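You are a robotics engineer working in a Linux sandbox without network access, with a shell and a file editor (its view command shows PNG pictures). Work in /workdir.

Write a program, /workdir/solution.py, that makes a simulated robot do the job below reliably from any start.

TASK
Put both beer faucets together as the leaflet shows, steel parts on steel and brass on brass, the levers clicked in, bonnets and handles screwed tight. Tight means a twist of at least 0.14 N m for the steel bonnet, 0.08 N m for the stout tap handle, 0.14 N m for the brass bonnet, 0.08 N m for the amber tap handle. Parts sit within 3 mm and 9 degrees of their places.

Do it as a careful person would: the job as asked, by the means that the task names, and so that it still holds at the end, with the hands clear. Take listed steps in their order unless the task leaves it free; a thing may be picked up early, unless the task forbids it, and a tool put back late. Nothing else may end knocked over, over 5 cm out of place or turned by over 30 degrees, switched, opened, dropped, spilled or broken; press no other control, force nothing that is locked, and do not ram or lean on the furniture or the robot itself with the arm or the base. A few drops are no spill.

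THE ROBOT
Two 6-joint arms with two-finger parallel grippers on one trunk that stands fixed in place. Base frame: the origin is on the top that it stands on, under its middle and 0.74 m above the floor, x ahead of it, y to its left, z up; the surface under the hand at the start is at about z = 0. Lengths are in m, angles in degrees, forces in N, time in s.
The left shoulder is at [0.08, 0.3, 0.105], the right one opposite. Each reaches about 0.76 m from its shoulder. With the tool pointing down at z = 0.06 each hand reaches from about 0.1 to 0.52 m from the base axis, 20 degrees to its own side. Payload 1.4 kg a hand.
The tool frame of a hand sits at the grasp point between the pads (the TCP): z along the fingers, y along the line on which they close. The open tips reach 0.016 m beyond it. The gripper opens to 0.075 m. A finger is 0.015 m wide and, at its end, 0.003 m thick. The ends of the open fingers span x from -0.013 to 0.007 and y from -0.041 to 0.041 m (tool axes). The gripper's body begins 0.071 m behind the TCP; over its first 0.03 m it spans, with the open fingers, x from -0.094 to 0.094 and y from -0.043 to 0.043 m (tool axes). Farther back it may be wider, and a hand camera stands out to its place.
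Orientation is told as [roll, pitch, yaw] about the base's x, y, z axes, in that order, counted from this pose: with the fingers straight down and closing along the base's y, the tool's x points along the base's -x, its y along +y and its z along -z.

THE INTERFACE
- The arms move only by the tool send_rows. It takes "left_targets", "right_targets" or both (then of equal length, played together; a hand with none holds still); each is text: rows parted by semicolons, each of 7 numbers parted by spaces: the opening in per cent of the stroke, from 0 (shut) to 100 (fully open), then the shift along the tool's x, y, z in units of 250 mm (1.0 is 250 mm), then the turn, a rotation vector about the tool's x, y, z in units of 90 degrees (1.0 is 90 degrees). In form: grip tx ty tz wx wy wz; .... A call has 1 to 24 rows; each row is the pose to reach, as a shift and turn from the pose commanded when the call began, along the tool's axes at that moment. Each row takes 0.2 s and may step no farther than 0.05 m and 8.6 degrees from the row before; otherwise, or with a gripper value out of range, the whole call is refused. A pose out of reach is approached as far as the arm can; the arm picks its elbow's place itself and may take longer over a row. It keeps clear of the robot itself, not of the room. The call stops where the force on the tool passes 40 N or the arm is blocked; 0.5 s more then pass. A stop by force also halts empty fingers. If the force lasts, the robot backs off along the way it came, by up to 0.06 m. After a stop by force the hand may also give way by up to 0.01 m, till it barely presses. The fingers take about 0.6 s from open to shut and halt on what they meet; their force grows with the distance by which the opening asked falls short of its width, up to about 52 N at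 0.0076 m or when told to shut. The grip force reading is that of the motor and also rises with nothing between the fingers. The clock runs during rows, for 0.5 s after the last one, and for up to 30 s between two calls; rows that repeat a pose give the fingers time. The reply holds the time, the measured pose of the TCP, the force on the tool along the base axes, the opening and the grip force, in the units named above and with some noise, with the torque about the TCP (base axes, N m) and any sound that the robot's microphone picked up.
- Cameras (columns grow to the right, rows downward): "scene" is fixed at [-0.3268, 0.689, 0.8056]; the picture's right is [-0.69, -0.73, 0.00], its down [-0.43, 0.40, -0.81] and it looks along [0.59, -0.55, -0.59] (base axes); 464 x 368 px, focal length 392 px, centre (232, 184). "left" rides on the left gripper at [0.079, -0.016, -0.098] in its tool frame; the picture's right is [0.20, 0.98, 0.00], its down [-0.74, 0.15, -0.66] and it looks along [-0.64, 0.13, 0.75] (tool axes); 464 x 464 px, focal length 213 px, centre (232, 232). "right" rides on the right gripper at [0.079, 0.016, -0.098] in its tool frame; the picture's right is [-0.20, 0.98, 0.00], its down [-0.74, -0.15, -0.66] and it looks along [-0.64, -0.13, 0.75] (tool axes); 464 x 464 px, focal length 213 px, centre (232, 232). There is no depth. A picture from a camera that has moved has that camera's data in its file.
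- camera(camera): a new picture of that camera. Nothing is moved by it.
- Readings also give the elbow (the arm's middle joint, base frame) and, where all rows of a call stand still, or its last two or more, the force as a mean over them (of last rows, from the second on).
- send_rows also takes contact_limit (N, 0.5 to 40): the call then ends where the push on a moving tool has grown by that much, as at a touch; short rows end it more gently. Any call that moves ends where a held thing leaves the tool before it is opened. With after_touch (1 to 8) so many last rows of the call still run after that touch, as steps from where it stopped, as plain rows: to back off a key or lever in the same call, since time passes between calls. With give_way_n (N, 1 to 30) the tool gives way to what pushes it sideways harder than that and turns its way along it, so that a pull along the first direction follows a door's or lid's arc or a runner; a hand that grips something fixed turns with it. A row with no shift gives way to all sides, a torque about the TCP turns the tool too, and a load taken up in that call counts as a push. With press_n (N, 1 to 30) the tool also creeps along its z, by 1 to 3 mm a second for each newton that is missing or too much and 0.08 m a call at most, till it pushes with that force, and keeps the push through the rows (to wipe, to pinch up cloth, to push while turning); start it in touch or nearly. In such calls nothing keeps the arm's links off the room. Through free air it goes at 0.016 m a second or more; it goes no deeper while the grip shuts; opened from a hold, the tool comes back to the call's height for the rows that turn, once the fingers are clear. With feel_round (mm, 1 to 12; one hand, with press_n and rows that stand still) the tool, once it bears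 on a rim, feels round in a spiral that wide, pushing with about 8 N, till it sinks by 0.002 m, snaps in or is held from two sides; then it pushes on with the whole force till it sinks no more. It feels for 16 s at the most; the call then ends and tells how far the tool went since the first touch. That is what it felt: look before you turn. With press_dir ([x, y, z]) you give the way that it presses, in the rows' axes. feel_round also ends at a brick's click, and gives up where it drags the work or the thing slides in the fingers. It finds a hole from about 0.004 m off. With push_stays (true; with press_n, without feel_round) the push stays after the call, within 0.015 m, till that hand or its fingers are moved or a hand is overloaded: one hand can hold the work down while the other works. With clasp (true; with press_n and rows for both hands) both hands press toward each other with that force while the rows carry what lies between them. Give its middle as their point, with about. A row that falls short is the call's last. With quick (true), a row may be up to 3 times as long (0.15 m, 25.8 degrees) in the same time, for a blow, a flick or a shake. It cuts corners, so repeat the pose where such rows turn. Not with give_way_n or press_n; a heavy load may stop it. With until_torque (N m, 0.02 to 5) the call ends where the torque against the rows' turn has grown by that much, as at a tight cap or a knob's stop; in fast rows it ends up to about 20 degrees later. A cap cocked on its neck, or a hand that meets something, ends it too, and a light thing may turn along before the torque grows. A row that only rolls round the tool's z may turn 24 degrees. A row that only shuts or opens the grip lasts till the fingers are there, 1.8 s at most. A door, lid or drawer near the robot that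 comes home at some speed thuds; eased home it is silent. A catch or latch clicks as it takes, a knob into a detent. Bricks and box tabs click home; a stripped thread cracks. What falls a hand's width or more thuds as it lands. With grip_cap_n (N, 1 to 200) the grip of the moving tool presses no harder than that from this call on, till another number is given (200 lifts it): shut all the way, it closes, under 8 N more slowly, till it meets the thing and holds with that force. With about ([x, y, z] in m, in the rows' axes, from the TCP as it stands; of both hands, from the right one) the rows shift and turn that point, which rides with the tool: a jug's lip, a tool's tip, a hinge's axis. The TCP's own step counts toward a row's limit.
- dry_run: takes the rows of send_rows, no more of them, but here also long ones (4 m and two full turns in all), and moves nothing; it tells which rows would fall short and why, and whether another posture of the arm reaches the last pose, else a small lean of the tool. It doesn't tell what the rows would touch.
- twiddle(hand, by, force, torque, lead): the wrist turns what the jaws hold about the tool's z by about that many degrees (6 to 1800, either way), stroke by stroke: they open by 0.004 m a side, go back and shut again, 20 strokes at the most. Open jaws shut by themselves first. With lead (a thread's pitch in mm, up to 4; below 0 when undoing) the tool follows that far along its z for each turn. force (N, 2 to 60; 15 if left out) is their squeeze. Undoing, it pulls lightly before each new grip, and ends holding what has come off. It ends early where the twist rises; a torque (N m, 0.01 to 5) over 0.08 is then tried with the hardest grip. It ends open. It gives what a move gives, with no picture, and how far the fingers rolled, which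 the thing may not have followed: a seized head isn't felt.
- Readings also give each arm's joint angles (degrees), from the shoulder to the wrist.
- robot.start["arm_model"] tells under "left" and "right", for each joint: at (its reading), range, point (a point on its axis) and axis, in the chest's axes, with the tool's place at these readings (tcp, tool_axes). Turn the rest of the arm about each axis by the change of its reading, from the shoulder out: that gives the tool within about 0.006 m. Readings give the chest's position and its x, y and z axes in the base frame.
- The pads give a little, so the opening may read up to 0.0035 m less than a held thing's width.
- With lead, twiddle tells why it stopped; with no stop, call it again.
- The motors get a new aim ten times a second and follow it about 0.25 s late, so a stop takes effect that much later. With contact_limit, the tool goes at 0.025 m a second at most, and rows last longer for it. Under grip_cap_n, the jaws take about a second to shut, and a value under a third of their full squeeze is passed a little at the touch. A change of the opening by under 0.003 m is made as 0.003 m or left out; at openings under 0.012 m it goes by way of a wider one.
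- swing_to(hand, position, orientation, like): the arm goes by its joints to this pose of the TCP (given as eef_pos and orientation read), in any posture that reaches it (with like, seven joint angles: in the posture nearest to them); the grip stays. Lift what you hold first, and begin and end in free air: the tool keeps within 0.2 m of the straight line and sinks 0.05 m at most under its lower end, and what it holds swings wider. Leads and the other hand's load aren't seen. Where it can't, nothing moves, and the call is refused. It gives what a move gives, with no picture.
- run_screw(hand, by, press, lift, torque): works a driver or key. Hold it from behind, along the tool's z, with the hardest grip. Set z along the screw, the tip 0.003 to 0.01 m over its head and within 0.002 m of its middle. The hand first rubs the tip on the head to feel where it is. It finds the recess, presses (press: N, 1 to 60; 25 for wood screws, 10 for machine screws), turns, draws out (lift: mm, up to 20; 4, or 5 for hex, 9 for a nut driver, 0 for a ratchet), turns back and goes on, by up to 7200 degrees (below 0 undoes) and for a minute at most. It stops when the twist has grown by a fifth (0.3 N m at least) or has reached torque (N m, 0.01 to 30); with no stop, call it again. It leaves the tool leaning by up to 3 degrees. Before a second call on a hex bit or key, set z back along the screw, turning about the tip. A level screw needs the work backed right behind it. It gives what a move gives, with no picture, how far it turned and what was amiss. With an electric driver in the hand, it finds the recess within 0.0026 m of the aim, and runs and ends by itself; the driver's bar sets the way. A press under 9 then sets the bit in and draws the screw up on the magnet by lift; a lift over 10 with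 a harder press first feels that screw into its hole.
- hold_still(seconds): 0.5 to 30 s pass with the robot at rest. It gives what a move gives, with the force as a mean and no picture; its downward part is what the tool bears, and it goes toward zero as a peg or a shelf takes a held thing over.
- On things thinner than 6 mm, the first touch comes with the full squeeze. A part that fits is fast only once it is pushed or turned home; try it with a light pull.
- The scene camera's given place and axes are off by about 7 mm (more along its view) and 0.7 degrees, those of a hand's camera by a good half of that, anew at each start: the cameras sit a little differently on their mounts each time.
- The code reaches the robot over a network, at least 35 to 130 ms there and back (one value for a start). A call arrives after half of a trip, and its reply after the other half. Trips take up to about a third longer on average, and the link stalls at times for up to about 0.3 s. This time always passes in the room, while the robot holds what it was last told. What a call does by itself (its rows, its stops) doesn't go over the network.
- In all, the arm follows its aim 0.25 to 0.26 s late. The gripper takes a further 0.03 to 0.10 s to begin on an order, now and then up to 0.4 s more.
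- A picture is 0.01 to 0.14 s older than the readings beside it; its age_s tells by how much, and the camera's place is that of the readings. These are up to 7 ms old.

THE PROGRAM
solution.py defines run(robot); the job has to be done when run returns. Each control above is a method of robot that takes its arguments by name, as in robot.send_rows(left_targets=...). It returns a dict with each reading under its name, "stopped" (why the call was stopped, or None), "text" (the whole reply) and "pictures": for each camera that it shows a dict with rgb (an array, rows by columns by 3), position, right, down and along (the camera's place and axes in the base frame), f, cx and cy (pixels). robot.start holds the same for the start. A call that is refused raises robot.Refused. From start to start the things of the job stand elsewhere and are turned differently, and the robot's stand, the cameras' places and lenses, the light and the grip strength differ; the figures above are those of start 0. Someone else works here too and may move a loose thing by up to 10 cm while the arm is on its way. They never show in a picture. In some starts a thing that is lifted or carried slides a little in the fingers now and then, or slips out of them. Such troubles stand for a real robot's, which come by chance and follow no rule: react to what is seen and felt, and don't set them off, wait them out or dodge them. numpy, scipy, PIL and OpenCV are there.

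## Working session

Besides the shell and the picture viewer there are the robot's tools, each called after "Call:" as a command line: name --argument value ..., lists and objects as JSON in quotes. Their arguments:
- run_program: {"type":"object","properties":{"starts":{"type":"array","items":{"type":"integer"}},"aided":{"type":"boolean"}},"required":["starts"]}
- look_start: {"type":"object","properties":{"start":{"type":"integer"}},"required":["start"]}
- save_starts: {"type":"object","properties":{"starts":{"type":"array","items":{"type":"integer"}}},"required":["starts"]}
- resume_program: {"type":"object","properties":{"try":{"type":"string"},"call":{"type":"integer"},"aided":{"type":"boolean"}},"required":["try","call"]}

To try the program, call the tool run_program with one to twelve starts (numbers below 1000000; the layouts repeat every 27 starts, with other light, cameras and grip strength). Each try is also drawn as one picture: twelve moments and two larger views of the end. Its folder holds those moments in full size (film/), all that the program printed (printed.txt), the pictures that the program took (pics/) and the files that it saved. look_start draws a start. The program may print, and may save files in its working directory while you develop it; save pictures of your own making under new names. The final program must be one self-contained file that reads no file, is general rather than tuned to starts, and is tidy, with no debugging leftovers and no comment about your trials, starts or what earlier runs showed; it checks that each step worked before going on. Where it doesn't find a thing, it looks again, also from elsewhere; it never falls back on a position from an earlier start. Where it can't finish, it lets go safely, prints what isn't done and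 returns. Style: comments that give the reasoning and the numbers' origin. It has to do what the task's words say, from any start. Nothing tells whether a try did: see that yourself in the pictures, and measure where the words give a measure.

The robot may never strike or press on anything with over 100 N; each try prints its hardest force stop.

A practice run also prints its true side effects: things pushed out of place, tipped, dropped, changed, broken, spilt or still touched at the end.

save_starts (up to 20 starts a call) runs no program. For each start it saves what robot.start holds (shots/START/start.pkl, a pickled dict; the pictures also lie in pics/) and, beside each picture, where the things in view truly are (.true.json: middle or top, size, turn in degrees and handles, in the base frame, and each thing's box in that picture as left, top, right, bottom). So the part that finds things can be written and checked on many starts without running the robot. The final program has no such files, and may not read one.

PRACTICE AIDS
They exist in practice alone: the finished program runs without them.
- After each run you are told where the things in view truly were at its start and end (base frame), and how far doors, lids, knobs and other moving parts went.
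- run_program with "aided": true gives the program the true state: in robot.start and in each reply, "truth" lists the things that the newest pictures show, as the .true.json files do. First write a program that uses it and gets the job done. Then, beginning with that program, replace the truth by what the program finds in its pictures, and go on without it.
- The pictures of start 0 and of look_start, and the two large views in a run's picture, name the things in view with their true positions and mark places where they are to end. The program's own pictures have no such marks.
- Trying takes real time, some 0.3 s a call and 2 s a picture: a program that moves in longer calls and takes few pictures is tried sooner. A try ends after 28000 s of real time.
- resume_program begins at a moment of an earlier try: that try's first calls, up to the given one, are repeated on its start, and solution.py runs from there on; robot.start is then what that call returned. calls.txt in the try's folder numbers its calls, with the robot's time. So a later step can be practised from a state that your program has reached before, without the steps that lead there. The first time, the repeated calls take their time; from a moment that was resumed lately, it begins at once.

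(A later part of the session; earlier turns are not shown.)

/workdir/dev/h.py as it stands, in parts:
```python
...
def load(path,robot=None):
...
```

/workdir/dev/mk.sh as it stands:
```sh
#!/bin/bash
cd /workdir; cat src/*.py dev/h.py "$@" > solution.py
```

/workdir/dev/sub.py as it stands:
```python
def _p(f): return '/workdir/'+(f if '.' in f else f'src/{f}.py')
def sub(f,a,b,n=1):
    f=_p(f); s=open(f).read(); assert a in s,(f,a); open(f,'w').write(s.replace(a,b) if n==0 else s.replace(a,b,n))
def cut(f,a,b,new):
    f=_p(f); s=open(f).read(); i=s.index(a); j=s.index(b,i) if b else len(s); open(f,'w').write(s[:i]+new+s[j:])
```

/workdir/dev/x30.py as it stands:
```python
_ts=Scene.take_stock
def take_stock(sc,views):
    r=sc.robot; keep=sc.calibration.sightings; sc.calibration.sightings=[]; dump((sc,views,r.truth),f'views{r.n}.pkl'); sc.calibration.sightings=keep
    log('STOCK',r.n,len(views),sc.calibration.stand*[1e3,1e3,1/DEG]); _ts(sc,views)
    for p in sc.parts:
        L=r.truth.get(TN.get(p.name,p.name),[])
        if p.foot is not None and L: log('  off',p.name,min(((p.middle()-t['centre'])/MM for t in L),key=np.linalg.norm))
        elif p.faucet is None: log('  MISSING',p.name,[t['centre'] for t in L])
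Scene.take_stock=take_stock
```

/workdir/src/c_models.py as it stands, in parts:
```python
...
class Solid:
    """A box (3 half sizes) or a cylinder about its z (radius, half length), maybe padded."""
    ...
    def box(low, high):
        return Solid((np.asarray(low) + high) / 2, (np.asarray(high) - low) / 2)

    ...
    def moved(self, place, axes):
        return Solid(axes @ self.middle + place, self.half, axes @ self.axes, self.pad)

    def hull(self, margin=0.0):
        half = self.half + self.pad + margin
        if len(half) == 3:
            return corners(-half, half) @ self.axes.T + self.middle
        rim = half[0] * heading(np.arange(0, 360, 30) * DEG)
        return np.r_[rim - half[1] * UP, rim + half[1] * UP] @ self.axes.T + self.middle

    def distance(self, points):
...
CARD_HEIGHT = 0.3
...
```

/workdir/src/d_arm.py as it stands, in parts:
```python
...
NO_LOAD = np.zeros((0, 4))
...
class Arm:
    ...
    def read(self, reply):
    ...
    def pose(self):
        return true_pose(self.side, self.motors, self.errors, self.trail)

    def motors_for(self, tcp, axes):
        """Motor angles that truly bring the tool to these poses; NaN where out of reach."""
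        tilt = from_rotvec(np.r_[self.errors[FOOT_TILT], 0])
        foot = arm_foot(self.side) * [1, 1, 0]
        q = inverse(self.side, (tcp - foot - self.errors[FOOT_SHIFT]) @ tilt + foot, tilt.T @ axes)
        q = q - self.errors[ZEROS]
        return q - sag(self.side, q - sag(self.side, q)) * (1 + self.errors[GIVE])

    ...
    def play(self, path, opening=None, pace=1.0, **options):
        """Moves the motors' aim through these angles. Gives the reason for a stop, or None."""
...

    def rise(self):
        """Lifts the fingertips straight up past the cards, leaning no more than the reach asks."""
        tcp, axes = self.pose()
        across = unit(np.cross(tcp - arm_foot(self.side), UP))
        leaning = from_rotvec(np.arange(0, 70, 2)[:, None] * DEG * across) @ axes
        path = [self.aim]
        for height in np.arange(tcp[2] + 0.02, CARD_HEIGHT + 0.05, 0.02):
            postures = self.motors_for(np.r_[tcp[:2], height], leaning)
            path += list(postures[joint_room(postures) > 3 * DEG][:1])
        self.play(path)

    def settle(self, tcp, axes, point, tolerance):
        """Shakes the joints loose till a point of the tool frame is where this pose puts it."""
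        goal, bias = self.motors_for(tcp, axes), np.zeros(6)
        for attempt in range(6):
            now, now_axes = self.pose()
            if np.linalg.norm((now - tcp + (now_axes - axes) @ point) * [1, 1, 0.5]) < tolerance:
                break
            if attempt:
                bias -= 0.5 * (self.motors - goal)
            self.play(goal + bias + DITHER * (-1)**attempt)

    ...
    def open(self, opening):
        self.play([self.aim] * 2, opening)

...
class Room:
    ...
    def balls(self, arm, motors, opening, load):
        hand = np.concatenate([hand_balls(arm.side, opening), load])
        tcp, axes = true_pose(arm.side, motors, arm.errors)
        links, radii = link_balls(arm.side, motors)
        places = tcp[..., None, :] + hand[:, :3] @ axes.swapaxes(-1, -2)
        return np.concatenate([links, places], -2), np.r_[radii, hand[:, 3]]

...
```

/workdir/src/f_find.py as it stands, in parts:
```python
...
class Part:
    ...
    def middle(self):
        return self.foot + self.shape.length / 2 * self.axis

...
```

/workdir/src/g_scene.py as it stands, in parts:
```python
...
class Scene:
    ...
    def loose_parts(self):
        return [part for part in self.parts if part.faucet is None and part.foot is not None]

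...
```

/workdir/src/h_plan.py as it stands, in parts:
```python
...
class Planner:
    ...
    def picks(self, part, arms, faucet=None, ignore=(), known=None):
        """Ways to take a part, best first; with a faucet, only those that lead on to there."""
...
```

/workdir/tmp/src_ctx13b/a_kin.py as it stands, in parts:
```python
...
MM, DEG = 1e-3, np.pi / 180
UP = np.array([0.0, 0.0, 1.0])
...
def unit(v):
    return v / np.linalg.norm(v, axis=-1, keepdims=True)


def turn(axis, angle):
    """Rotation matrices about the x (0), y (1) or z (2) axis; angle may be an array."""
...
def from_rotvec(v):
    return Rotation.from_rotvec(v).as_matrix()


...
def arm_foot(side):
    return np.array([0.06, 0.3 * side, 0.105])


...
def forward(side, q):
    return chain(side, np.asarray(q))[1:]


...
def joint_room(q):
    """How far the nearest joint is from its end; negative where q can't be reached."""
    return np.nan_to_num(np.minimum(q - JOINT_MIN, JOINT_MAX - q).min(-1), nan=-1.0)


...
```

View /workdir/tmp/m.png

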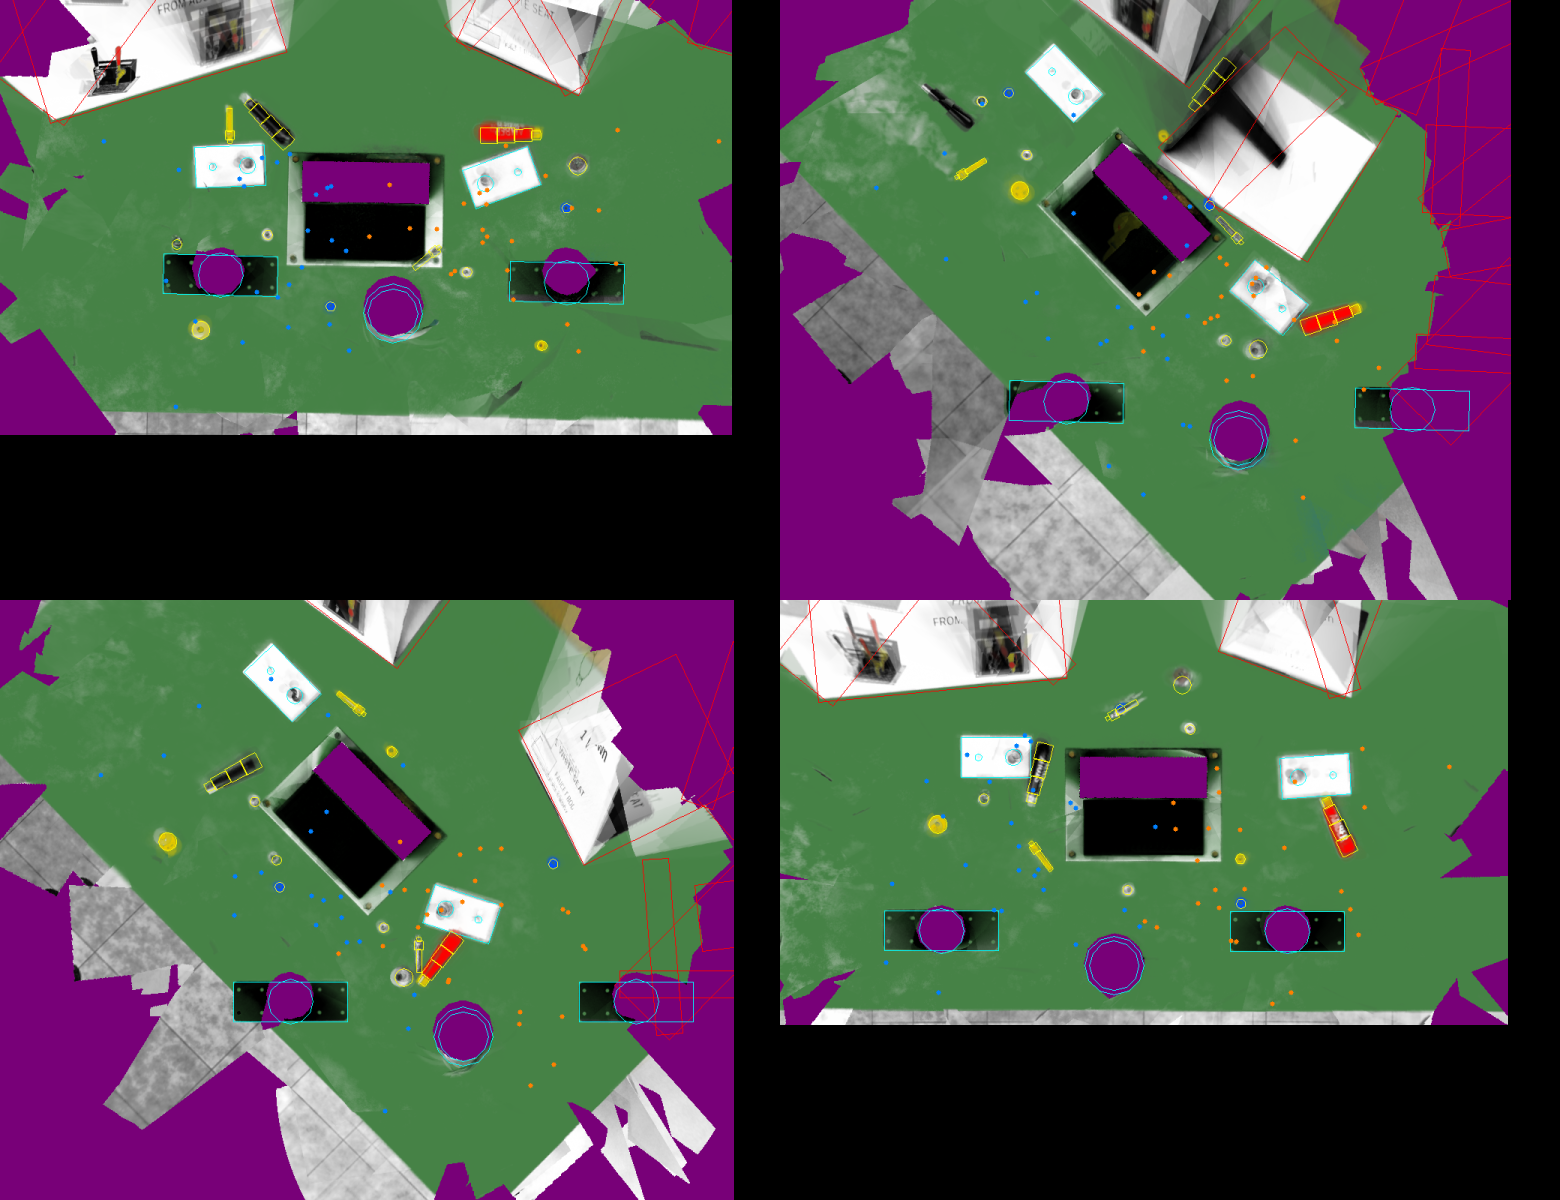

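```bash
cd /workdir && head -12 runs/082_start24/calls.txt | cut -c1-200; ls runs/082_start24/ runs/082_start24/film | tr '\n' ' '; cat > tmp/t3.py <<'E'
exec(open('dev/lib.py').read())
d=pickle.load(open('shots/24/start.pkl','rb'))
class R: start=d
for side in (1,-1):
    a=Arm(R,side); P=[]; a.play=lambda p:P.extend(p); a.rise(); print(np.round(np.array(P)/DEG)) if side<0 else 0
arms={s:Arm(R,s) for s in (1,-1)}; room=Room(arms)
card=Solid.box((-0.075,-0.12,0),(-0.07,0.12,0.305))
card=Solid.box((0,-0.12,0),(0.004,0.12,0.305)).moved(np.array([-0.07,0,0]),turn(1,21*DEG)).moved(np.array([0.44,-0.221,0]),turn(2,-61*DEG))
print(card.hull())
goal=np.array([-10,-16,73,83,90,0])*DEG
for q in P+list(np.linspace(P[-1],goal,8)):
    p,r=room.balls(arms[-1],q,0.075,NO_LOAD); g=card.distance(p)-r; print('%.3f'%g.min(),g.argmin(),forward(-1,q)[0],end=' | ')
E
python3 tmp/t3.py
```

```text
1 3.1 s send_rows
2 6.1 s send_rows
3 6.3 s dry_run
4 7.5 s send_rows
5 7.5 s dry_run
6 11.1 s send_rows
7 11.3 s camera
8 12.6 s dry_run
9 14.4 s send_rows
10 14.4 s camera
11 15.8 s dry_run
12 17.2 s send_rows
runs/082_start24/: calls.txt ck0.pkl film film.png log.txt pics printed.txt solution.py views172.pkl  runs/082_start24/film: 00_0s.png 01_17s.png 02_38s.png 03_50s.png 04_70s.png 05_94s.png 06_115s.png 07_140s.png 08_169s.png 09_193s.png 10_232s.png 11_268s.png [[-16.   4. 100.  76.  90. -15.]
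 [-16.   4.  96.  81.  90. -15.]
 [-16.   3.  92.  84.  90. -15.]
 [-15.   0.  90.  84.  90. -15.]
 [-15.  -4.  89.  84.  90. -15.]
 [-15.  -6.  87.  84.  91. -15.]
 [-15. -10.  85.  83.  91. -15.]
 [-15. -11.  82.  84.  91. -15.]
 [-15. -12.  79.  84.  91. -15.]
 [-14. -13.  76.  85.  92. -15.]
 [-14. -14.  72.  85.  92. -15.]
 [-14. -16.  71.  82.  93. -15.]]
[[ 0.3  -0.22  0.  ]
 [ 0.35 -0.31  0.28]
 [ 0.51 -0.1   0.  ]
 [ 0.56 -0.2   0.28]
 [ 0.3  -0.22 -0.  ]
 [ 0.36 -0.32  0.28]
 [ 0.51 -0.1  -0.  ]
 [ 0.57 -0.2   0.28]]
0.014 9 [ 0.29 -0.38  0.12] | 0.019 9 [ 0.29 -0.38  0.14] | 0.016 55 [ 0.29 -0.38  0.16] | 0.007 55 [ 0.29 -0.38  0.18] | -0.000 56 [ 0.29 -0.38  0.2 ] | -0.004 56 [ 0.29 -0.38  0.22] | 0.015 52 [ 0.29 -0.38  0.24] | 0.027 52 [ 0.29 -0.38  0.26] | 0.041 49 [ 0.29 -0.38  0.28] | 0.051 43 [ 0.29 -0.38  0.31] | 0.057 37 [ 0.29 -0.38  0.33] | 0.066 37 [ 0.29 -0.38  0.35] | 0.066 37 [ 0.29 -0.38  0.35] | 0.062 37 [ 0.29 -0.37  0.34] | 0.059 37 [ 0.29 -0.37  0.34] | 0.056 37 [ 0.29 -0.36  0.34] | 0.054 37 [ 0.29 -0.36  0.34] | 0.052 37 [ 0.3  -0.35  0.33] | 0.050 37 [ 0.3  -0.35  0.33] | 0.050 37 [ 0.3  -0.34  0.33] | 
```

View /workdir/runs/082_start24/film.png

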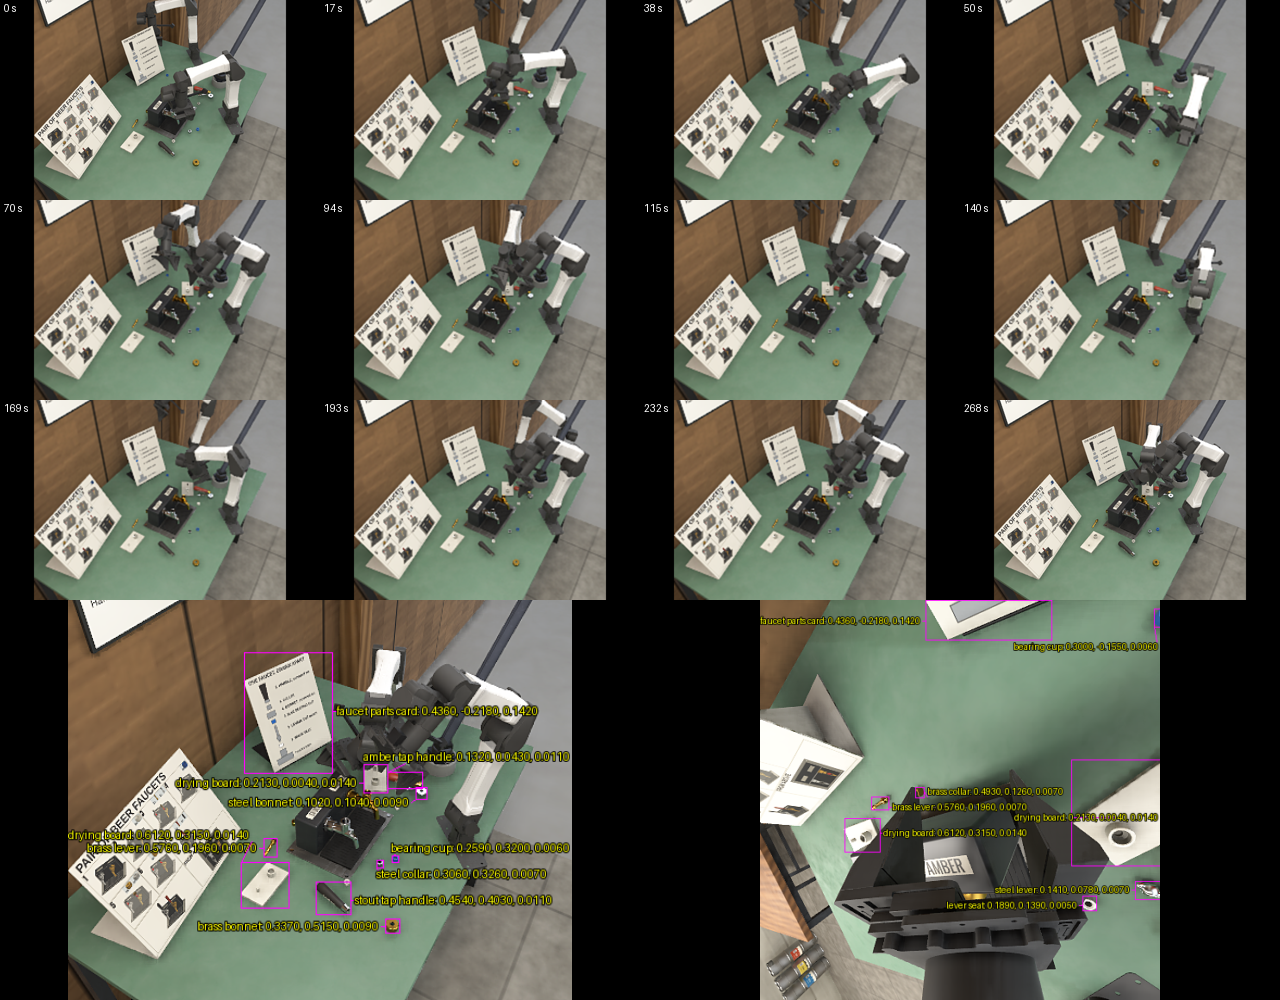

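```bash
cd /workdir && cat > tmp/e.py <<'E'
exec(open('dev/sub.py').read())
cut('d_arm','    def rise(self):','    def settle','''    def rise(self):
        """Lifts the fingertips past the cards' tops, leaning no more than the reach asks.

        Once above the faucets they also draw back, out from under a card that may overhang them.
        """
        tcp, axes = self.pose()
        outward = unit((tcp - arm_foot(self.side)) * [1, 1, 0])
        leaning = from_rotvec(np.arange(0, 70, 2)[:, None] * DEG * np.cross(outward, UP)) @ axes
        path = [self.aim]
        for height in np.arange(tcp[2] + 0.02, CARD_HEIGHT + 0.05, 0.02):
            back = 0.06 * np.clip((height - 0.15) / 0.03, 0, 1) * outward
            postures = self.motors_for(np.r_[tcp[:2], height] - back, leaning)
            path += list(postures[joint_room(postures) > 3 * DEG][:1])
        self.play(path)

''')
E
python3 tmp/e.py; python3 tmp/t3.py | tail -1; grep -n "CK 0" runs/082_start2[14]/log.txt; cat > tmp/t4.py <<'E'
exec(open('dev/lib.py').read())
for run in sys.argv[1:]:
    job,n,truth=load(f'runs/{run}/ck0.pkl'); sc=job.scene; pl=job.planner; print(run)
    for p in sc.loose_parts():
        f=job.faucets[1 if p.name.split()[0] in('brass','amber') else 0]
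        a=pl.picks(p,sc.arms.values(),f); b=pl.picks(p,sc.arms.values()); o=[q.name for q in sc.loose_parts()]; c=b or pl.picks(p,sc.arms.values(),ignore=o); d=c or pl.picks(p,sc.arms.values(),ignore=o+['cards'])
        sh=lambda L:f"{L[0].arm.name} lean {L[0].hold.lean/DEG:.0f} bank {L[0].hold.bank/DEG:.0f} merit {L[0].merit:.2f} ({len(L)})" if L else '-'
        print(f'  {p.name:14s}',p.middle()/MM,'| on:',sh(a),'| aside:',sh(b),'' if b else '| alone: '+sh(c),'' if c else '| no cards: '+sh(d))
E
python3 tmp/t4.py 082_start2{1,4,3}
```

```text
0.014 9 [ 0.29 -0.38  0.12] | 0.019 9 [ 0.29 -0.38  0.14] | 0.010 65 [ 0.27 -0.37  0.16] | 0.022 56 [ 0.24 -0.36  0.18] | 0.032 56 [ 0.24 -0.36  0.2 ] | 0.045 56 [ 0.24 -0.36  0.22] | 0.060 56 [ 0.24 -0.36  0.24] | 0.077 56 [ 0.24 -0.36  0.26] | 0.093 52 [ 0.24 -0.36  0.28] | 0.102 40 [ 0.23 -0.36  0.3 ] | 0.104 37 [ 0.23 -0.36  0.32] | 0.109 37 [ 0.23 -0.36  0.34] | 0.109 37 [ 0.23 -0.36  0.34] | 0.101 37 [ 0.24 -0.36  0.34] | 0.092 37 [ 0.25 -0.35  0.34] | 0.083 37 [ 0.26 -0.35  0.34] | 0.074 37 [ 0.27 -0.35  0.34] | 0.066 37 [ 0.28 -0.35  0.34] | 0.058 37 [ 0.29 -0.34  0.33] | 0.050 37 [ 0.3  -0.34  0.33] | runs/082_start21/log.txt:84:CK 0 187 []
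runs/082_start24/log.txt:78:CK 0 172 []
082_start21
  amber handle   [ 295.86 -202.4    14.16] | on: right lean 64 bank 0 merit 0.98 (472) | aside: right lean 64 bank 0 merit 0.98 (817)  
  stout handle   [317.18 217.96  10.55] | on: left lean 90 bank 0 merit 0.00 (34) | aside: left lean 90 bank 0 merit 0.24 (78)  
  brass bonnet   [-41.45 334.19   9.06] | on: - | aside: left lean -12 bank 0 merit 0.10 (19)  
  brass lever    [312.79 284.26   6.48] | on: left lean 90 bank 0 merit -0.28 (3) | aside: left lean 102 bank 0 merit 0.81 (111)  
  brass collar   [ -68.68 -257.26    7.47] | on: right lean 22 bank 0 merit 0.74 (69) | aside: right lean 12 bank 0 merit 0.74 (168)  
  first cup      [ 169.83 -299.68    5.53] | on: right lean 22 bank 0 merit 0.78 (48) | aside: right lean 12 bank 0 merit 0.87 (256)  
  second cup     [ -0.47 109.48   5.55] | on: left lean 22 bank 0 merit 0.90 (135) | aside: left lean 22 bank 0 merit 1.00 (196)  
  steel bonnet   [ 242.93 -319.25    8.47] | on: right lean 22 bank 0 merit 1.00 (198) | aside: right lean 22 bank 0 merit 1.00 (567)  
  steel lever    [ 84.75 -58.07  11.65] | on: - | aside: right lean 115 bank 0 merit -0.19 (5)  
  first seat     [123.2  218.11   5.49] | on: - | aside: left lean -6 bank 0 merit 0.55 (172)  
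  second seat    [  59.11 -127.06    6.29] | on: right lean 22 bank 0 merit 0.94 (365) | aside: right lean 22 bank 0 merit 0.99 (599)  
  steel collar   [107.11 375.76   6.65] | on: - | aside: left lean -27 bank -14 merit 0.01 (194)  
082_start24
  amber handle   [122.89  41.38  14.93] | on: left lean 81 bank 0 merit 0.91 (641) | aside: right lean -64 bank 0 merit 0.97 (1087)  
  stout handle   [444.66 400.8   12.14] | on: left lean 81 bank 0 merit 0.82 (292) | aside: left lean -77 bank 0 merit 0.83 (752)  
  brass bonnet   [327.77 511.95   8.32] | on: left lean 22 bank 0 merit 1.00 (342) | aside: left lean 22 bank 0 merit 1.00 (607)  
  brass lever    [566.3  193.75   6.37] | on: left lean 90 bank 0 merit -0.50 (16) | aside: left lean 115 bank 0 merit 0.15 (69)  
  brass collar   [483.36 123.5    7.58] | on: right lean 36 bank 0 merit -0.48 (5) | aside: left lean -22 bank 0 merit 0.16 (22)  
  first cup      [ 288.54 -155.89    7.22] | on: left lean 22 bank 0 merit 0.62 (179) | aside: right lean 22 bank 0 merit 1.00 (564)  
  second cup     [249.03 317.93   5.84] | on: left lean 22 bank 0 merit 0.94 (237) | aside: left lean 22 bank 0 merit 1.00 (420)  
  steel bonnet   [ 91.82 102.44   8.55] | on: left lean 22 bank 0 merit 0.99 (166) | aside: left lean 22 bank 0 merit 0.99 (426)  
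  steel lever    [131.19  76.55   8.53] | on: right lean 102 bank 0 merit 0.11 (30) | aside: left lean -102 bank 0 merit 0.70 (341)  
  first seat     [178.63 137.6    5.27] | on: left lean 22 bank 0 merit 0.94 (261) | aside: left lean 22 bank 0 merit 1.00 (810)  
  second seat    [396.34 360.67   5.13] | on: left lean 22 bank 0 merit 0.87 (198) | aside: left lean 22 bank 0 merit 0.93 (357)  
  steel collar   [295.36 323.22   7.03] | on: left lean 29 bank 0 merit 0.90 (135) | aside: left lean 29 bank 0 merit 0.90 (255)  
082_start23
  amber handle   [ 195.78 -157.75   13.74] | on: right lean 72 bank 0 merit 0.96 (478) | aside: right lean 72 bank 0 merit 0.96 (957)  
  stout handle   [598.95  50.79  22.65] | on: - | aside: - | alone: - | no cards: -
  brass bonnet   [417.36 381.61   8.78] | on: left lean 22 bank 0 merit 0.97 (231) | aside: left lean 22 bank 0 merit 0.97 (418)  
  brass lever    [454.13 467.35   6.51] | on: left lean 72 bank 0 merit 0.60 (111) | aside: left lean -90 bank 0 merit 0.71 (386)  
  first cup      [391.02  52.8    5.51] | on: - | aside: - | alone: - | no cards: right lean -22 bank 0 merit 0.14 (23)
  second cup     [585.7  400.82   5.79] | on: left lean 22 bank 0 merit 0.57 (138) | aside: left lean 22 bank 0 merit 0.63 (154)  
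  steel bonnet   [142.09 -30.96   8.55] | on: left lean 22 bank 0 merit 1.00 (273) | aside: right lean 22 bank 0 merit 1.00 (1024)  
  steel lever    [347.25  16.98   7.26] | on: - | aside: - | alone: - | no cards: right lean 102 bank 0 merit 0.17 (76)
  first seat     [479.1  369.72   5.6 ] | on: left lean 22 bank 0 merit 0.79 (232) | aside: left lean 22 bank 0 merit 0.85 (395)  
  second seat    [156.81  23.92   7.07] | on: left lean 22 bank 0 merit 0.94 (282) | aside: left lean 22 bank 0 merit 1.00 (1113)  
  steel collar   [571.27 447.25   6.79] | on: left lean 22 bank 0 merit 0.64 (142) | aside: left lean 22 bank 0 merit 0.64 (161)  
```

```bash
cd /workdir && dev/mk.sh dev/r1.py dev/x30.py
```

```text
(no output)
```

Call:
run_program --starts '[21,24,48,51]' --aided true

```text
start 21: the program ran to its end; ended at 3436 s after 2262 calls; force stops 0; side effects: none; picture: runs/083_start21/film.png
truly, at the start (base frame, m): bearing cup middle [0.011, 0.108, 0.006], turned -163.0 degrees; steel collar middle [0.112, 0.376, 0.007], turned 97.0 degrees; bearing cup middle [0.187, -0.298, 0.006], turned -159.0 degrees; brass collar middle [-0.049, -0.262, 0.007], turned -43.0 degrees; steel lever middle [0.098, -0.062, 0.016], turned -146.0 degrees; steel bonnet middle [0.261, -0.316, 0.009], turned -115.0 degrees; stout tap handle middle [0.325, 0.222, 0.011], turned -51.0 degrees; brass lever middle [0.32, 0.288, 0.007], turned 83.0 degrees; brass bonnet middle [-0.035, 0.333, 0.009], turned -18.0 degrees; amber tap handle middle [0.313, -0.199, 0.011], turned 3.0 degrees; leaflet middle [0.479, 0.421, 0.133], turned -72.0 degrees; drying board middle [0.24, -0.185, 0.014], turned -70.0 degrees; drying board middle [0.25, 0.286, 0.014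], turned -86.0 degrees; faucet parts card middle [0.499, -0.237, 0.142], turned -113.0 degrees
truly, at the end (base frame, m): steel collar middle [0.135, 0.111, 0.147], turned -13.0 degrees; brass collar middle [0.135, -0.01, 0.147], turned 58.0 degrees; steel bonnet middle [0.135, 0.11, 0.132], turned -11.0 degrees; stout tap handle middle [0.134, 0.11, 0.207], turned -18.0 degrees; brass bonnet middle [0.135, -0.01, 0.132], turned 90.0 degrees; amber tap handle middle [0.137, -0.01, 0.206], turned -143.0 degrees; faucet parts card middle [0.502, -0.229, 0.142], turned -113.0 degrees; leaflet middle [0.479, 0.421, 0.133], turned -72.0 degrees; drying board middle [0.25, 0.286, 0.014], turned -86.0 degrees; drying board middle [0.24, -0.185, 0.014], turned -70.0 degrees
Mishap: the steel lever isn't where it was seen.
Mishap: the steel lever isn't where it was seen.
Mishap: the amber handle won't go on.

start 24: the program ran to its end; ended at 2144 s after 1288 calls; force stops 0; side effects: none; picture: runs/083_start24/film.png
truly, at the start (base frame, m): lever seat middle [0.406, 0.362, 0.005], turned 2.0 degrees; bearing cup middle [0.259, 0.32, 0.006], turned 151.0 degrees; steel collar middle [0.306, 0.326, 0.007], turned 47.0 degrees; bearing cup middle [0.3, -0.155, 0.006], turned 91.0 degrees; steel lever middle [0.141, 0.078, 0.007], turned 105.0 degrees; steel bonnet middle [0.102, 0.104, 0.009], turned -165.0 degrees; stout tap handle middle [0.454, 0.403, 0.011], turned 35.0 degrees; brass lever middle [0.576, 0.196, 0.007], turned 51.0 degrees; brass bonnet middle [0.337, 0.515, 0.009], turned 68.0 degrees; amber tap handle middle [0.132, 0.043, 0.011], turned 60.0 degrees; faucet parts card middle [0.44, -0.221, 0.142], turned -151.0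 degrees; drying board middle [0.213, 0.004, 0.014], turned -108.0 degrees; drying board middle [0.612, 0.315, 0.014], turned -135.0 degrees
truly, at the end (base frame, m): steel collar middle [0.386, 0.265, 0.147], turned -96.0 degrees; brass collar middle [0.3, 0.18, 0.147], turned -15.0 degrees; steel bonnet middle [0.385, 0.265, 0.132], turned -67.0 degrees; stout tap handle middle [0.385, 0.265, 0.207], turned -7.0 degrees; brass bonnet middle [0.301, 0.18, 0.132], turned 1.0 degrees; amber tap handle middle [0.299, 0.181, 0.207], turned 69.0 degrees; faucet parts card middle [0.439, -0.221, 0.142], turned -151.0 degrees; drying board middle [0.612, 0.315, 0.014], turned -135.0 degrees

start 48: the program ran to its end; ended at 2703 s after 1634 calls; force stops 0; side effects: none; picture: runs/083_start48/film.png
truly, at the start (base frame, m): bearing cup middle [0.011, 0.108, 0.006], turned -163.0 degrees; steel collar middle [0.112, 0.376, 0.007], turned 97.0 degrees; bearing cup middle [0.187, -0.298, 0.006], turned -159.0 degrees; brass collar middle [-0.049, -0.262, 0.007], turned -43.0 degrees; steel lever middle [0.098, -0.062, 0.016], turned -146.0 degrees; steel bonnet middle [0.261, -0.316, 0.009], turned -115.0 degrees; stout tap handle middle [0.325, 0.222, 0.011], turned -51.0 degrees; brass lever middle [0.32, 0.288, 0.007], turned 83.0 degrees; brass bonnet middle [-0.035, 0.333, 0.009], turned -18.0 degrees; amber tap handle middle [0.313, -0.199, 0.011], turned 3.0 degrees; leaflet middle [0.479, 0.421, 0.133], turned -72.0 degrees; drying board middle [0.24, -0.185, 0.014], turned -70.0 degrees; drying board middle [0.25, 0.286, 0.014], turned -86.0 degrees; faucet parts card middle [0.499, -0.237, 0.142], turned -113.0 degrees
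truly, at the end (base frame, m): steel collar middle [0.135, 0.11, 0.147], turned -3.0 degrees; brass collar middle [0.135, -0.01, 0.147], turned 94.0 degrees; steel bonnet middle [0.135, 0.11, 0.132], turned 24.0 degrees; stout tap handle middle [0.135, 0.11, 0.207], turned -147.0 degrees; brass bonnet middle [0.135, -0.01, 0.132], turned 96.0 degrees; amber tap handle middle [0.136, -0.01, 0.206], turned -154.0 degrees; faucet parts card middle [0.499, -0.237, 0.142], turned -113.0 degrees; leaflet middle [0.479, 0.421, 0.133], turned -72.0 degrees; drying board middle [0.25, 0.286, 0.014], turned -86.0 degrees; drying board middle [0.24, -0.185, 0.014], turned -70.0 degrees
Mishap: the steel bonnet isn't where it was seen.
Mishap: the steel bonnet isn't where it was seen.

start 51: the program ran to its end; ended at 2490 s after 1451 calls; force stops 0; side effects: none; picture: runs/083_start51/film.png
truly, at the start (base frame, m): lever seat middle [0.406, 0.362, 0.005], turned 2.0 degrees; bearing cup middle [0.259, 0.32, 0.006], turned 151.0 degrees; steel collar middle [0.306, 0.326, 0.007], turned 47.0 degrees; bearing cup middle [0.3, -0.155, 0.006], turned 91.0 degrees; steel lever middle [0.141, 0.078, 0.007], turned 105.0 degrees; steel bonnet middle [0.102, 0.104, 0.009], turned -165.0 degrees; stout tap handle middle [0.454, 0.403, 0.011], turned 35.0 degrees; brass lever middle [0.576, 0.196, 0.007], turned 51.0 degrees; brass bonnet middle [0.337, 0.515, 0.009], turned 68.0 degrees; amber tap handle middle [0.132, 0.043, 0.011], turned 60.0 degrees; faucet parts card middle [0.44, -0.221, 0.142], turned -151.0 degrees; drying board middle [0.213, 0.004, 0.014], turned -108.0 degrees; drying board middle [0.612, 0.315, 0.014], turned -135.0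 degrees
truly, at the end (base frame, m): steel collar middle [0.386, 0.265, 0.147], turned -30.0 degrees; brass collar middle [0.301, 0.18, 0.147], turned -26.0 degrees; steel bonnet middle [0.385, 0.265, 0.132], turned -63.0 degrees; stout tap handle middle [0.386, 0.266, 0.207], turned -38.0 degrees; brass bonnet middle [0.301, 0.18, 0.132], turned 24.0 degrees; amber tap handle middle [0.3, 0.18, 0.207], turned 63.0 degrees; faucet parts card middle [0.44, -0.221, 0.142], turned -151.0 degrees
Mishap: the right hand was stopped: stopped in row 4 (right hand): the held thing left the tool; the commanded pose is now the measured one.
Mishap: the steel lever slipped out.
Mishap: the left hand was stopped: stopped in row 6 (left hand): the held thing left the tool; the commanded pose is now the measured one.
Mishap: the stout handle slipped out.
```

```bash
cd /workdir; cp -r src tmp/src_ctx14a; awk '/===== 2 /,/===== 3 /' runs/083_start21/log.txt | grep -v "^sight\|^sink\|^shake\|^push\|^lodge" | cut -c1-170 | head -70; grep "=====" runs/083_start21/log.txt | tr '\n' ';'
```

```text
===== 2 lever steel call 295 t 479.1
STOCK 515 70 [166.41  48.42  -1.13]
robot [-11.82   0.77   0.  ] -1.1160103914072708
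find amber handle 0.77 [ 296.15 -254.17   11.21] [-0.    1.    0.04]
find stout handle 0.49 [353.86 253.21  11.98] [-0.73 -0.69  0.02]
find brass bonnet 0.88 [-40.75 334.31   1.23] [-0. -0.  1.]
find brass lever 0.75 [282.03 282.75  10.14] [ 1.    0.01 -0.07]
find brass collar 0.70 [ -66.01 -258.93    1.1 ] [0. 0. 1.]
find first cup 0.88 [  0.74 109.48   0.23] [0. 0. 1.]
find second cup 0.85 [ 168.53 -299.56    0.92] [0. 0. 1.]
find steel bonnet 0.73 [ 242.4  -318.56    0.22] [0. 0. 1.]
find steel lever 0.25 [103.81 -85.04   8.69] [-0.59  0.81  0.  ]
find steel collar 0.56 [107.1  375.67  -0.06] [-0. -0.  1.]
  off amber handle [-17.1   -3.22   2.55]
  off stout handle [-8.85 -4.56  2.18]
  off brass bonnet [-5.75  1.31  0.73]
  off brass lever [-7.65 -4.81  1.04]
  off brass collar [-17.01   3.07   1.1 ]
  off first cup [-10.26   1.48  -0.27]
  off second cup [-18.47  -1.56   0.42]
  off steel bonnet [-18.6   -2.56  -0.28]
  MISSING steel lever [[0.098, -0.062, 0.016]]
  off first seat [-9.9  -0.75  0.  ]
  off second seat [-12.27  -0.73   0.  ]
  off steel collar [-4.9  -0.33 -0.06]
refit brass lever [ 0.97 -0.81 -0.56] [0.82 0.81]
refit brass lever [-0.71  0.05 -0.86] [0.81 0.78 0.74]
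felt 0.0 seen 0.2
refit brass lever [0.04 0.01 0.05] [0.81 0.78 0.74]
reached [ 0.25 -0.44  0.28] False False
hold [-0.4  0.   0.8] [0.57]
  true hold [-6.58 -4.91 -0.14] tilt 94/95
refit stout handle [-0.4  -0.76 -1.13] [0.54 0.67 0.6  0.67]
find steel lever 0.30 [ 32.05 398.62   4.78] [-0.04 -1.    0.02]
steel lever 
refit steel lever [ -7.78 -60.39   4.17] [ 0.05 -0.  ]
MISHAP 613 the steel lever isn't where it was seen | inspect < make_room < fetch < place 
refit brass bonnet [ 1.09  0.35 -1.52] [0.85 0.96 0.9  0.18]
refit steel collar [-0.18  0.01  0.81] [0.9  0.94 0.61 0.89]
find steel lever 0.44 [295.37 228.75  14.84] [ 0.87  0.49 -0.  ]
steel lever 
refit steel lever [  7.64 -10.16 -10.14] [0.26 0.29]
refit stout handle [ 0.5   1.75 -1.29] [0.43 0.54]
refit stout handle [0.99 1.16 1.85] [0.43 0.54 0.51]
reached [-0.43  0.02 -0.3 ] False False
hold [-2.57 -0.   -0.76] [0.18]
  true hold [-9.04 -6.29  4.06] tilt 87/87
steel lever left lean 90 merit 0.63 aside
refit steel lever [0.   0.   1.76] [0. 0.]
MISHAP 682 the steel lever isn't where it was seen | inspect < take < fetch < place 
find steel lever 0.23 [ 30.61 265.04   6.48] [-0.11 -0.99 -0.07]
STOCK 955 70 [166.41  48.42  -1.13]
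robot [-11.82   0.77   0.  ] -1.1160103914072708
find amber handle 0.71 [ 296.44 -254.19   11.78] [-0.01  1.    0.05]
find stout handle 0.53 [332.72 118.83  12.14] [ 0.84 -0.54  0.03]
find brass bonnet 0.73 [-40.69 334.76   0.63] [-0. -0.  1.]
find brass lever 0.73 [219.94 431.17   9.41] [ 0.77  0.63 -0.06]
find brass collar 0.40 [ -65.77 -259.74    0.06] [0. 0. 1.]
find first cup 0.86 [ 168.28 -299.61    1.13] [0. 0. 1.]
find second cup 0.80 [  0.73 110.16   0.85] [ 0. -0.  1.]
find steel bonnet 0.82 [ 242.31 -318.97   -0.25] [ 0. -0.  1.]
find steel lever 0.41 [ 97.56 -91.03  16.34] [-0.45  0.88  0.12]
find steel collar 0.66 [107.1  375.89   0.57] [-0.  0.  1.]
  off amber handle [-16.91  -3.25   3.16]
  off stout handle [-10.41  -5.06   2.61]
  off brass bonnet [-5.69  1.76  0.13]
  off brass lever [-3.6  -3.57  0.64]
  off brass collar [-16.77   2.26   0.06]
  off first cup [-18.72  -1.61   0.63]
  off second cup [-10.27   2.16   0.35]
===== 0 seat steel call 181 t 297.4;===== 1 seat brass call 250 t 416.6;===== 2 lever steel call 295 t 479.1;===== 3 lever brass call 1051 t 1390.2;===== 4 cup steel call 1117 t 1494.2;===== 5 cup brass call 1157 t 1559.5;===== 6 bonnet steel call 1197 t 1616.4;===== 7 bonnet brass call 1333 t 1844.6;===== 8 collar steel call 1507 t 2143.8;===== 9 collar brass call 1580 t 2245.8;===== 10 handle steel call 1633 t 2328.6;===== 11 handle brass call 1794 t 2610.2;
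```

```bash
cd /workdir && awk '/===== 11 /,0' runs/083_start21/log.txt | grep -v "^sight\|^left\|rel" | cut -c1-150 | head -90
```

```text
===== 11 handle brass call 1794 t 2610.2
amber handle right lean 64 merit 0.98 
refit amber handle [-1.92  0.98  0.86] [0.65 0.66]
refit amber handle [-0.01 -0.35  0.29] [0.65 0.67 0.71]
reached [-0.45 -0.34 -0.62] False False
hold [0.62 0.   1.78] [0.5]
  true hold [-16.91  -3.3    3.21] tilt 85/85
  true over [-12.74  -3.43   0.47] tilt 1/2
watch 16 1 -0.13495547384983858
watched [-1.59 -2.34  2.68] -1.8 bank 1.9 [0.82 0.81]
  true watch [-12.32  -1.87   0.7 ] tilt 4/2
sink [0. 0.] [12.01 -3.5  35.35]
shake [11.   -2.74 35.24]
watched [ 0.76  0.45 -1.97] 1.6 bank 1.4 [0.82 0.8 ]
  true watch [-12.13  -2.93   0.33] tilt 0/0
sink [1.8 0. ] [11.51 -3.15 25.18]
watched [ 0.17  0.29 -0.42] 0.1 bank 1.0 [0.79 0.72]
  true watch [-12.13  -2.87   0.09] tilt 2/1
sink [-1.8  0. ] [10.   -4.26 35.52]
shake [ 9.08 -2.87 35.52]
watched [ 2.02  0.28 -1.16] -0.3 bank 1.2 [0.82 0.67]
  true watch [-13.    -5.21  -1.99] tilt 2/2
sink [0.  1.8] [ 9.46 -1.63 25.98]
watched [-1.99  0.    1.43] 0.1 bank 0.8 [0.79 0.72]
  true watch [-11.3   -3.33   0.07] tilt 1/1
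sink [ 0.  -1.8] [10.32 -5.96 26.37]
watched [ 0.9   0.13 -0.62] -0.0 bank 0.8 [0.82 0.73]
  true watch [-11.4   -4.45  -0.33] tilt 2/2
sink [3.3 1.2] [10.87 -2.03 22.62]
watched [-1.14 -0.04  0.92] -0.1 bank 0.8 [0.8  0.73]
  true watch [-11.01  -2.64   0.15] tilt 1/1
sink [-3.3 -1.2] [ 9.64 -5.23 35.46]
shake [ 7.72 -4.12 35.38]
watched [ 0.83  0.34 -0.86] 0.2 bank 0.6 [0.82 0.69]
  true watch [-11.7   -4.25  -1.14] tilt 2/2
sink [-2.7  2. ] [10.02 -1.3  35.04]
shake [ 8.14 -1.19 34.95]
watched [ 0.75 -0.3   0.44] -1.0 bank 1.3 [0.8  0.76]
  true watch [-11.71  -5.35  -2.11] tilt 3/2
sink [ 2.7 -2. ] [10.01 -4.38 22.03]
watched [-0.71 -0.03 -0.36] 0.7 bank 1.1 [0.82 0.7 ]
  true watch [-12.36  -4.51  -0.27] tilt 0/0
sink [1.  3.4] [10.34  0.63 26.21]
watched [-0.17 -0.31  1.46] -1.3 bank 1.5 [0.79 0.73]
  true watch [-11.81  -4.05  -1.43] tilt 3/1
sink [-1.  -3.4] [ 9.67 -7.04 27.81]
watched [ 0.51  0.75 -2.77] 2.4 bank 0.5 [0.81 0.62]
  true watch [-12.08  -4.01  -0.56] tilt 0/1
sink [5. 0.] [12.56 -3.25 20.76]
watched [-0.64 -0.73  3.37] -3.2 bank 1.6 [0.79 0.72]
  true watch [-11.3   -4.41  -1.3 ] tilt 4/2
sink [-5.  0.] [ 6.97 -3.9  34.21]
shake [ 5.83 -3.31 34.17]
watched [-0.02  0.37 -0.82] 1.1 bank 1.0 [0.79 0.74]
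  true watch [-12.    -4.08  -0.55] tilt 1/0
sink [0. 0.] [11.05 -3.12 29.59]
watched [ 0.62  0.33 -1.09] 0.7 bank 0.6 [0.78 0.65]
  true watch [-12.11  -4.3   -0.64] tilt 2/1
MISHAP 1989 the amber handle won't go on | lower < place < fit < insist 
amber handle right lean 72 merit 0.96 
refit amber handle [-4.62  9.33  3.15] [0.68 0.62]
refit amber handle [0.49 0.44 0.48] [0.68 0.63 0.66]
felt -0.3 seen 2.8
refit amber handle [-0.55  0.14  1.99] [0.67 0.62 0.67]
reached [-0.94 -0.7  -1.19] False False
hold [-0.44 -0.   -0.75] [0.42]
  true hold [-19.6   -1.47   4.17] tilt 88/88
  true over [-13.88  -3.16  -1.26] tilt 2/3
watch 11 0 -9.0
watch 171 36 0.06939569155379743
watched [-2.86 -2.33  2.62] 0.0 bank 1.9 [0.8  0.93]
  true watch [-13.24  -0.61   2.66] tilt 3/3
sink [0. 0.] [10.51 -1.6  35.51]
shake [ 7.35 -0.18 28.16]
watched [-1.78 -0.04 -4.77] 4.5 bank 2.7 [0.77 0.89]
  true watch [-13.57   0.35   1.65] tilt 4/3
sink [0. 0.] [ 8.68 -0.47 31.2 ]
shake [ 8.55  0.15 27.92]
spurned [ 74.05 -36.69 122.87  29.23  80.99  -6.39]
BLOCKED 90.0 [9 0 3]
twists [0.16] idle 0.09 right lean 32 [97.5 52.5] 
BLOCKED 97.5 [9 0 3]
twists [0.16 0.11] idle 0.13 right lean 32 [97.5 52.5] 
  done [0.134, -0.01, 0.207] 0 [-11.27  -0.73  -0.8 ]
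CK 12 2171
spurned [ 70.88 -56.73 127.16  48.86  94.31   4.18]
straight 0.3 [-0.47 -0.46  1.62] [-0.01  0.01 57.3 ] [0.82 0.85]
  true straight [0.134, 0.11, 0.207] 0 -18.0
straight 1.9 [-1.07  1.31  0.59] [-1.1  -0.8  57.28] [0.74 0.85]
  true straight [0.133, -0.011, 0.206] 2 -144.0
```

```bash
cd /workdir && cat > dev/an31.py <<'E'
exec(open('/workdir/dev/lib.py').read())
for run in sys.argv[1:]:
    L=[]
    for f in glob.glob(f'runs/{run}/ck*.pkl')+glob.glob(f'runs/{run}/mis*.pkl'):
        job,n,_=load(f); L.append((n,os.path.basename(f)[:-4],*[(np.round((a.aim-a.motors)/DEG,1),a.adrift) for a in job.arms.values()]))
    print(run)
    for l in sorted(L,key=lambda l:l[0]): print(l[0],l[1],*l[2],*l[3])
E
python3 dev/an31.py 083_start21 083_start48 | cut -c1-130; grep -n "spurned\|True False\|True True" runs/083_start21/log.txt | cut -c1-100 | head -20; sed -n '1795,1830p' runs/083_start21/calls.txt | cut -c1-160 | tr '\n' ';'
```

```text
083_start21
181 ck0 [-0.2  0.   0.6  0.3 -0.2 -0. ] False [ 0.3 -0.1 -0.4 -0.1  0.3 -0.1] False
250 ck1 [-0.1  0.5 -0.2 -0.   0.2 -0.2] False [-0.4  0.3 -0.7  0.4  0.4 -0.5] False
295 ck2 [-0.2 -0.5  0.1  0.1 -0.4  0.1] False [ 0.1  0.7 -0.5  0.1  0.5 -0.5] False
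613 mis613 [ 0.6 -0.3  0.6 -0.3 -0.5  0.6] False [ 0.1 -0.7 -0.1  0.3  0.4 -0. ] False
682 mis682 [-0.2  0.3  0.   0.2  0.1  0.1] False [ 0.1 -0.7 -0.1  0.3  0.4 -0. ] False
1051 ck3 [ 0.3 -0.4  0.  -0.  -0.   0.2] False [ 0.4  0.4 -0.1  0.1  0.5  0.6] False
1117 ck4 [-0.1  0.1  0.1 -0.  -0.4 -0.3] False [-0.  -0.6  0.8 -0.2 -0.2 -0.2] False
1157 ck5 [-0.1 -0.2  0.6 -0.1 -0.4  0.3] False [-0.  -0.6  0.8 -0.2 -0.2 -0.2] False
1197 ck6 [ 0.1 -0.3  0.8 -0.6  0.1  0. ] False [0.5 0.7 0.3 0.  0.7 0.2] False
1333 ck7 [ 0.1 -0.3  0.8 -0.6  0.1  0. ] False [ 0.3  0.3  0.  -0.2  0.3  0.5] False
1507 ck8 [-0.5 -0.5  0.   0.2 -0.6 -0.5] False [ 0.5  0.4 -0.6  0.4  0.4  0.6] False
1580 ck9 [ 0.2  0.4 -0.6  0.6  0.4  0.4] False [-0.3 -0.8  0.2  0.4 -0.  -0.1] False
1633 ck10 [-0.5  0.  -0.3  0.5 -0.6 -0.6] False [ 0.2  0.4 -0.6  0.3 -0.   0.1] False
1794 ck11 [ 0.   0.  -0.   0.1  0.3  0.4] False [ 0.1  1.  -1.6  2.5  0.4  0.2] False
1989 mis1989 [ 0.5 -0.4  0.7 -0.9 -0.   0.8] False [-0.9 -0.  -2.4  3.5 -0.7 -0.8] False
2171 ck12 [ 0.2 -0.3  0.   0.7 -0.2  0.2] False [ 0.1  0.5 -1.1  2.5 -0.3  0.5] False
083_start48
181 ck0 [-0.1  0.4 -0.9  0.1 -0.2 -0.4] False [-0.  -0.2 -0.7  0.1 -0.5  0.1] False
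250 ck1 [ 0.1  0.1  0.4 -0.1  0.2 -0.1] False [ 0.   0.3 -0.6  0.7  0.4  0.6] False
293 ck2 [ 0.2 -0.  -1.   0.7 -0.1 -0.3] False [ 0.2  0.4 -0.2 -0.1  0.3 -0.1] False
393 ck3 [ 0.2 -0.  -1.   0.7 -0.1 -0.3] False [ 0.1  0.5 -0.3  0.1  0.3  0.4] False
490 ck4 [ 0.   0.4 -0.6  0.5 -0.1 -0.2] False [-0.4 -0.8  1.2 -0.8 -0.5 -0.3] False
534 ck5 [ 0.4  0.1  0.2 -0.  -0.   0.6] False [-0.4 -0.8  1.2 -0.8 -0.5 -0.3] False
580 ck6 [ 0.2  0.6 -0.9  0.5  0.6 -0.1] False [ 0.1  0.7 -0.2  0.1  0.6 -0.2] False
587 mis587 [ 0.2  0.6 -0.9  0.5  0.6 -0.1] False [-0.4 -0.6  0.3 -0.1  0.7 -0.3] False
626 mis626 [ 0.2  0.6 -0.9  0.5  0.6 -0.1] False [-0.5 -0.4  0.2 -0.2 -0.3 -0.1] False
843 ck7 [ 0.2  0.6 -0.9  0.5  0.6 -0.1] False [ 0.1  0.7 -0.4  0.6  0.2  0.2] False
1021 ck8 [-0.2 -0.2 -0.9  0.6 -0.4 -0.4] False [ 0.3  0.2 -0.7  1.   0.2  0.1] False
1106 ck9 [ 0.1  0.4 -0.8  0.7  0.2  0. ] False [-0.4 -0.  -1.2  1.   0.1 -0.3] False
1162 ck10 [-0.6  0.2 -0.4  0.3 -0.8 -0.6] False [-0.   0.4 -0.7  0.7  0.  -0.4] False
1359 ck11 [ 0.9  0.1 -0.3 -0.1  0.5  0.5] False [-0.4  0.3 -1.2  0.8 -0.  -0.4] False
1523 ck12 [ 0.5 -0.1 -0.1 -0.2  0.2  0. ] False [ 0.2  0.9 -1.6  2.6 -0.2  0.9] False
299:spurned [-127.81  -21.75  149.94   58.56  100.99  -42.79]
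485:spurned [ 74.05 -36.69 122.87  29.23  80.99  -6.39]
506:spurned [ 70.88 -56.73 127.16  48.86  94.31   4.18]
1795 2611.1 s dry_run;1796 2615.7 s send_rows;1797 2615.7 s camera;1798 2615.9 s dry_run;1799 2621.2 s send_rows;1800 2622.2 s send_rows;1801 2622.2 s camera;1802 2622.9 s dry_run;1803 2622.9 s dry_run;1804 2628.3 s send_rows;1805 2629.1 s send_rows;1806 2629.1 s dry_run;1807 2629.1 s camera;1808 2630.9 s send_rows;1809 2633.0 s send_rows;1810 2635.2 s send_rows;1811 2637.3 s send_rows;1812 2639.5 s send_rows;1813 2641.2 s send_rows;1814 2643.4 s send_rows;1815 2645.5 s send_rows;1816 2647.7 s send_rows;1817 2649.8 s send_rows;1818 2652.0 s send_rows;1819 2654.1 s send_rows;1820 2655.5 s send_rows;1821 2656.8 s send_rows;1822 2659.0 s send_rows;1823 2659.0 s camera;1824 2659.1 s dry_run;1825 2659.2 s dry_run;1826 2663.8 s send_rows;1827 2663.8 s dry_run;1828 2663.9 s camera;1829 2664.1 s dry_run;1830 2668.4 s send_rows;
```

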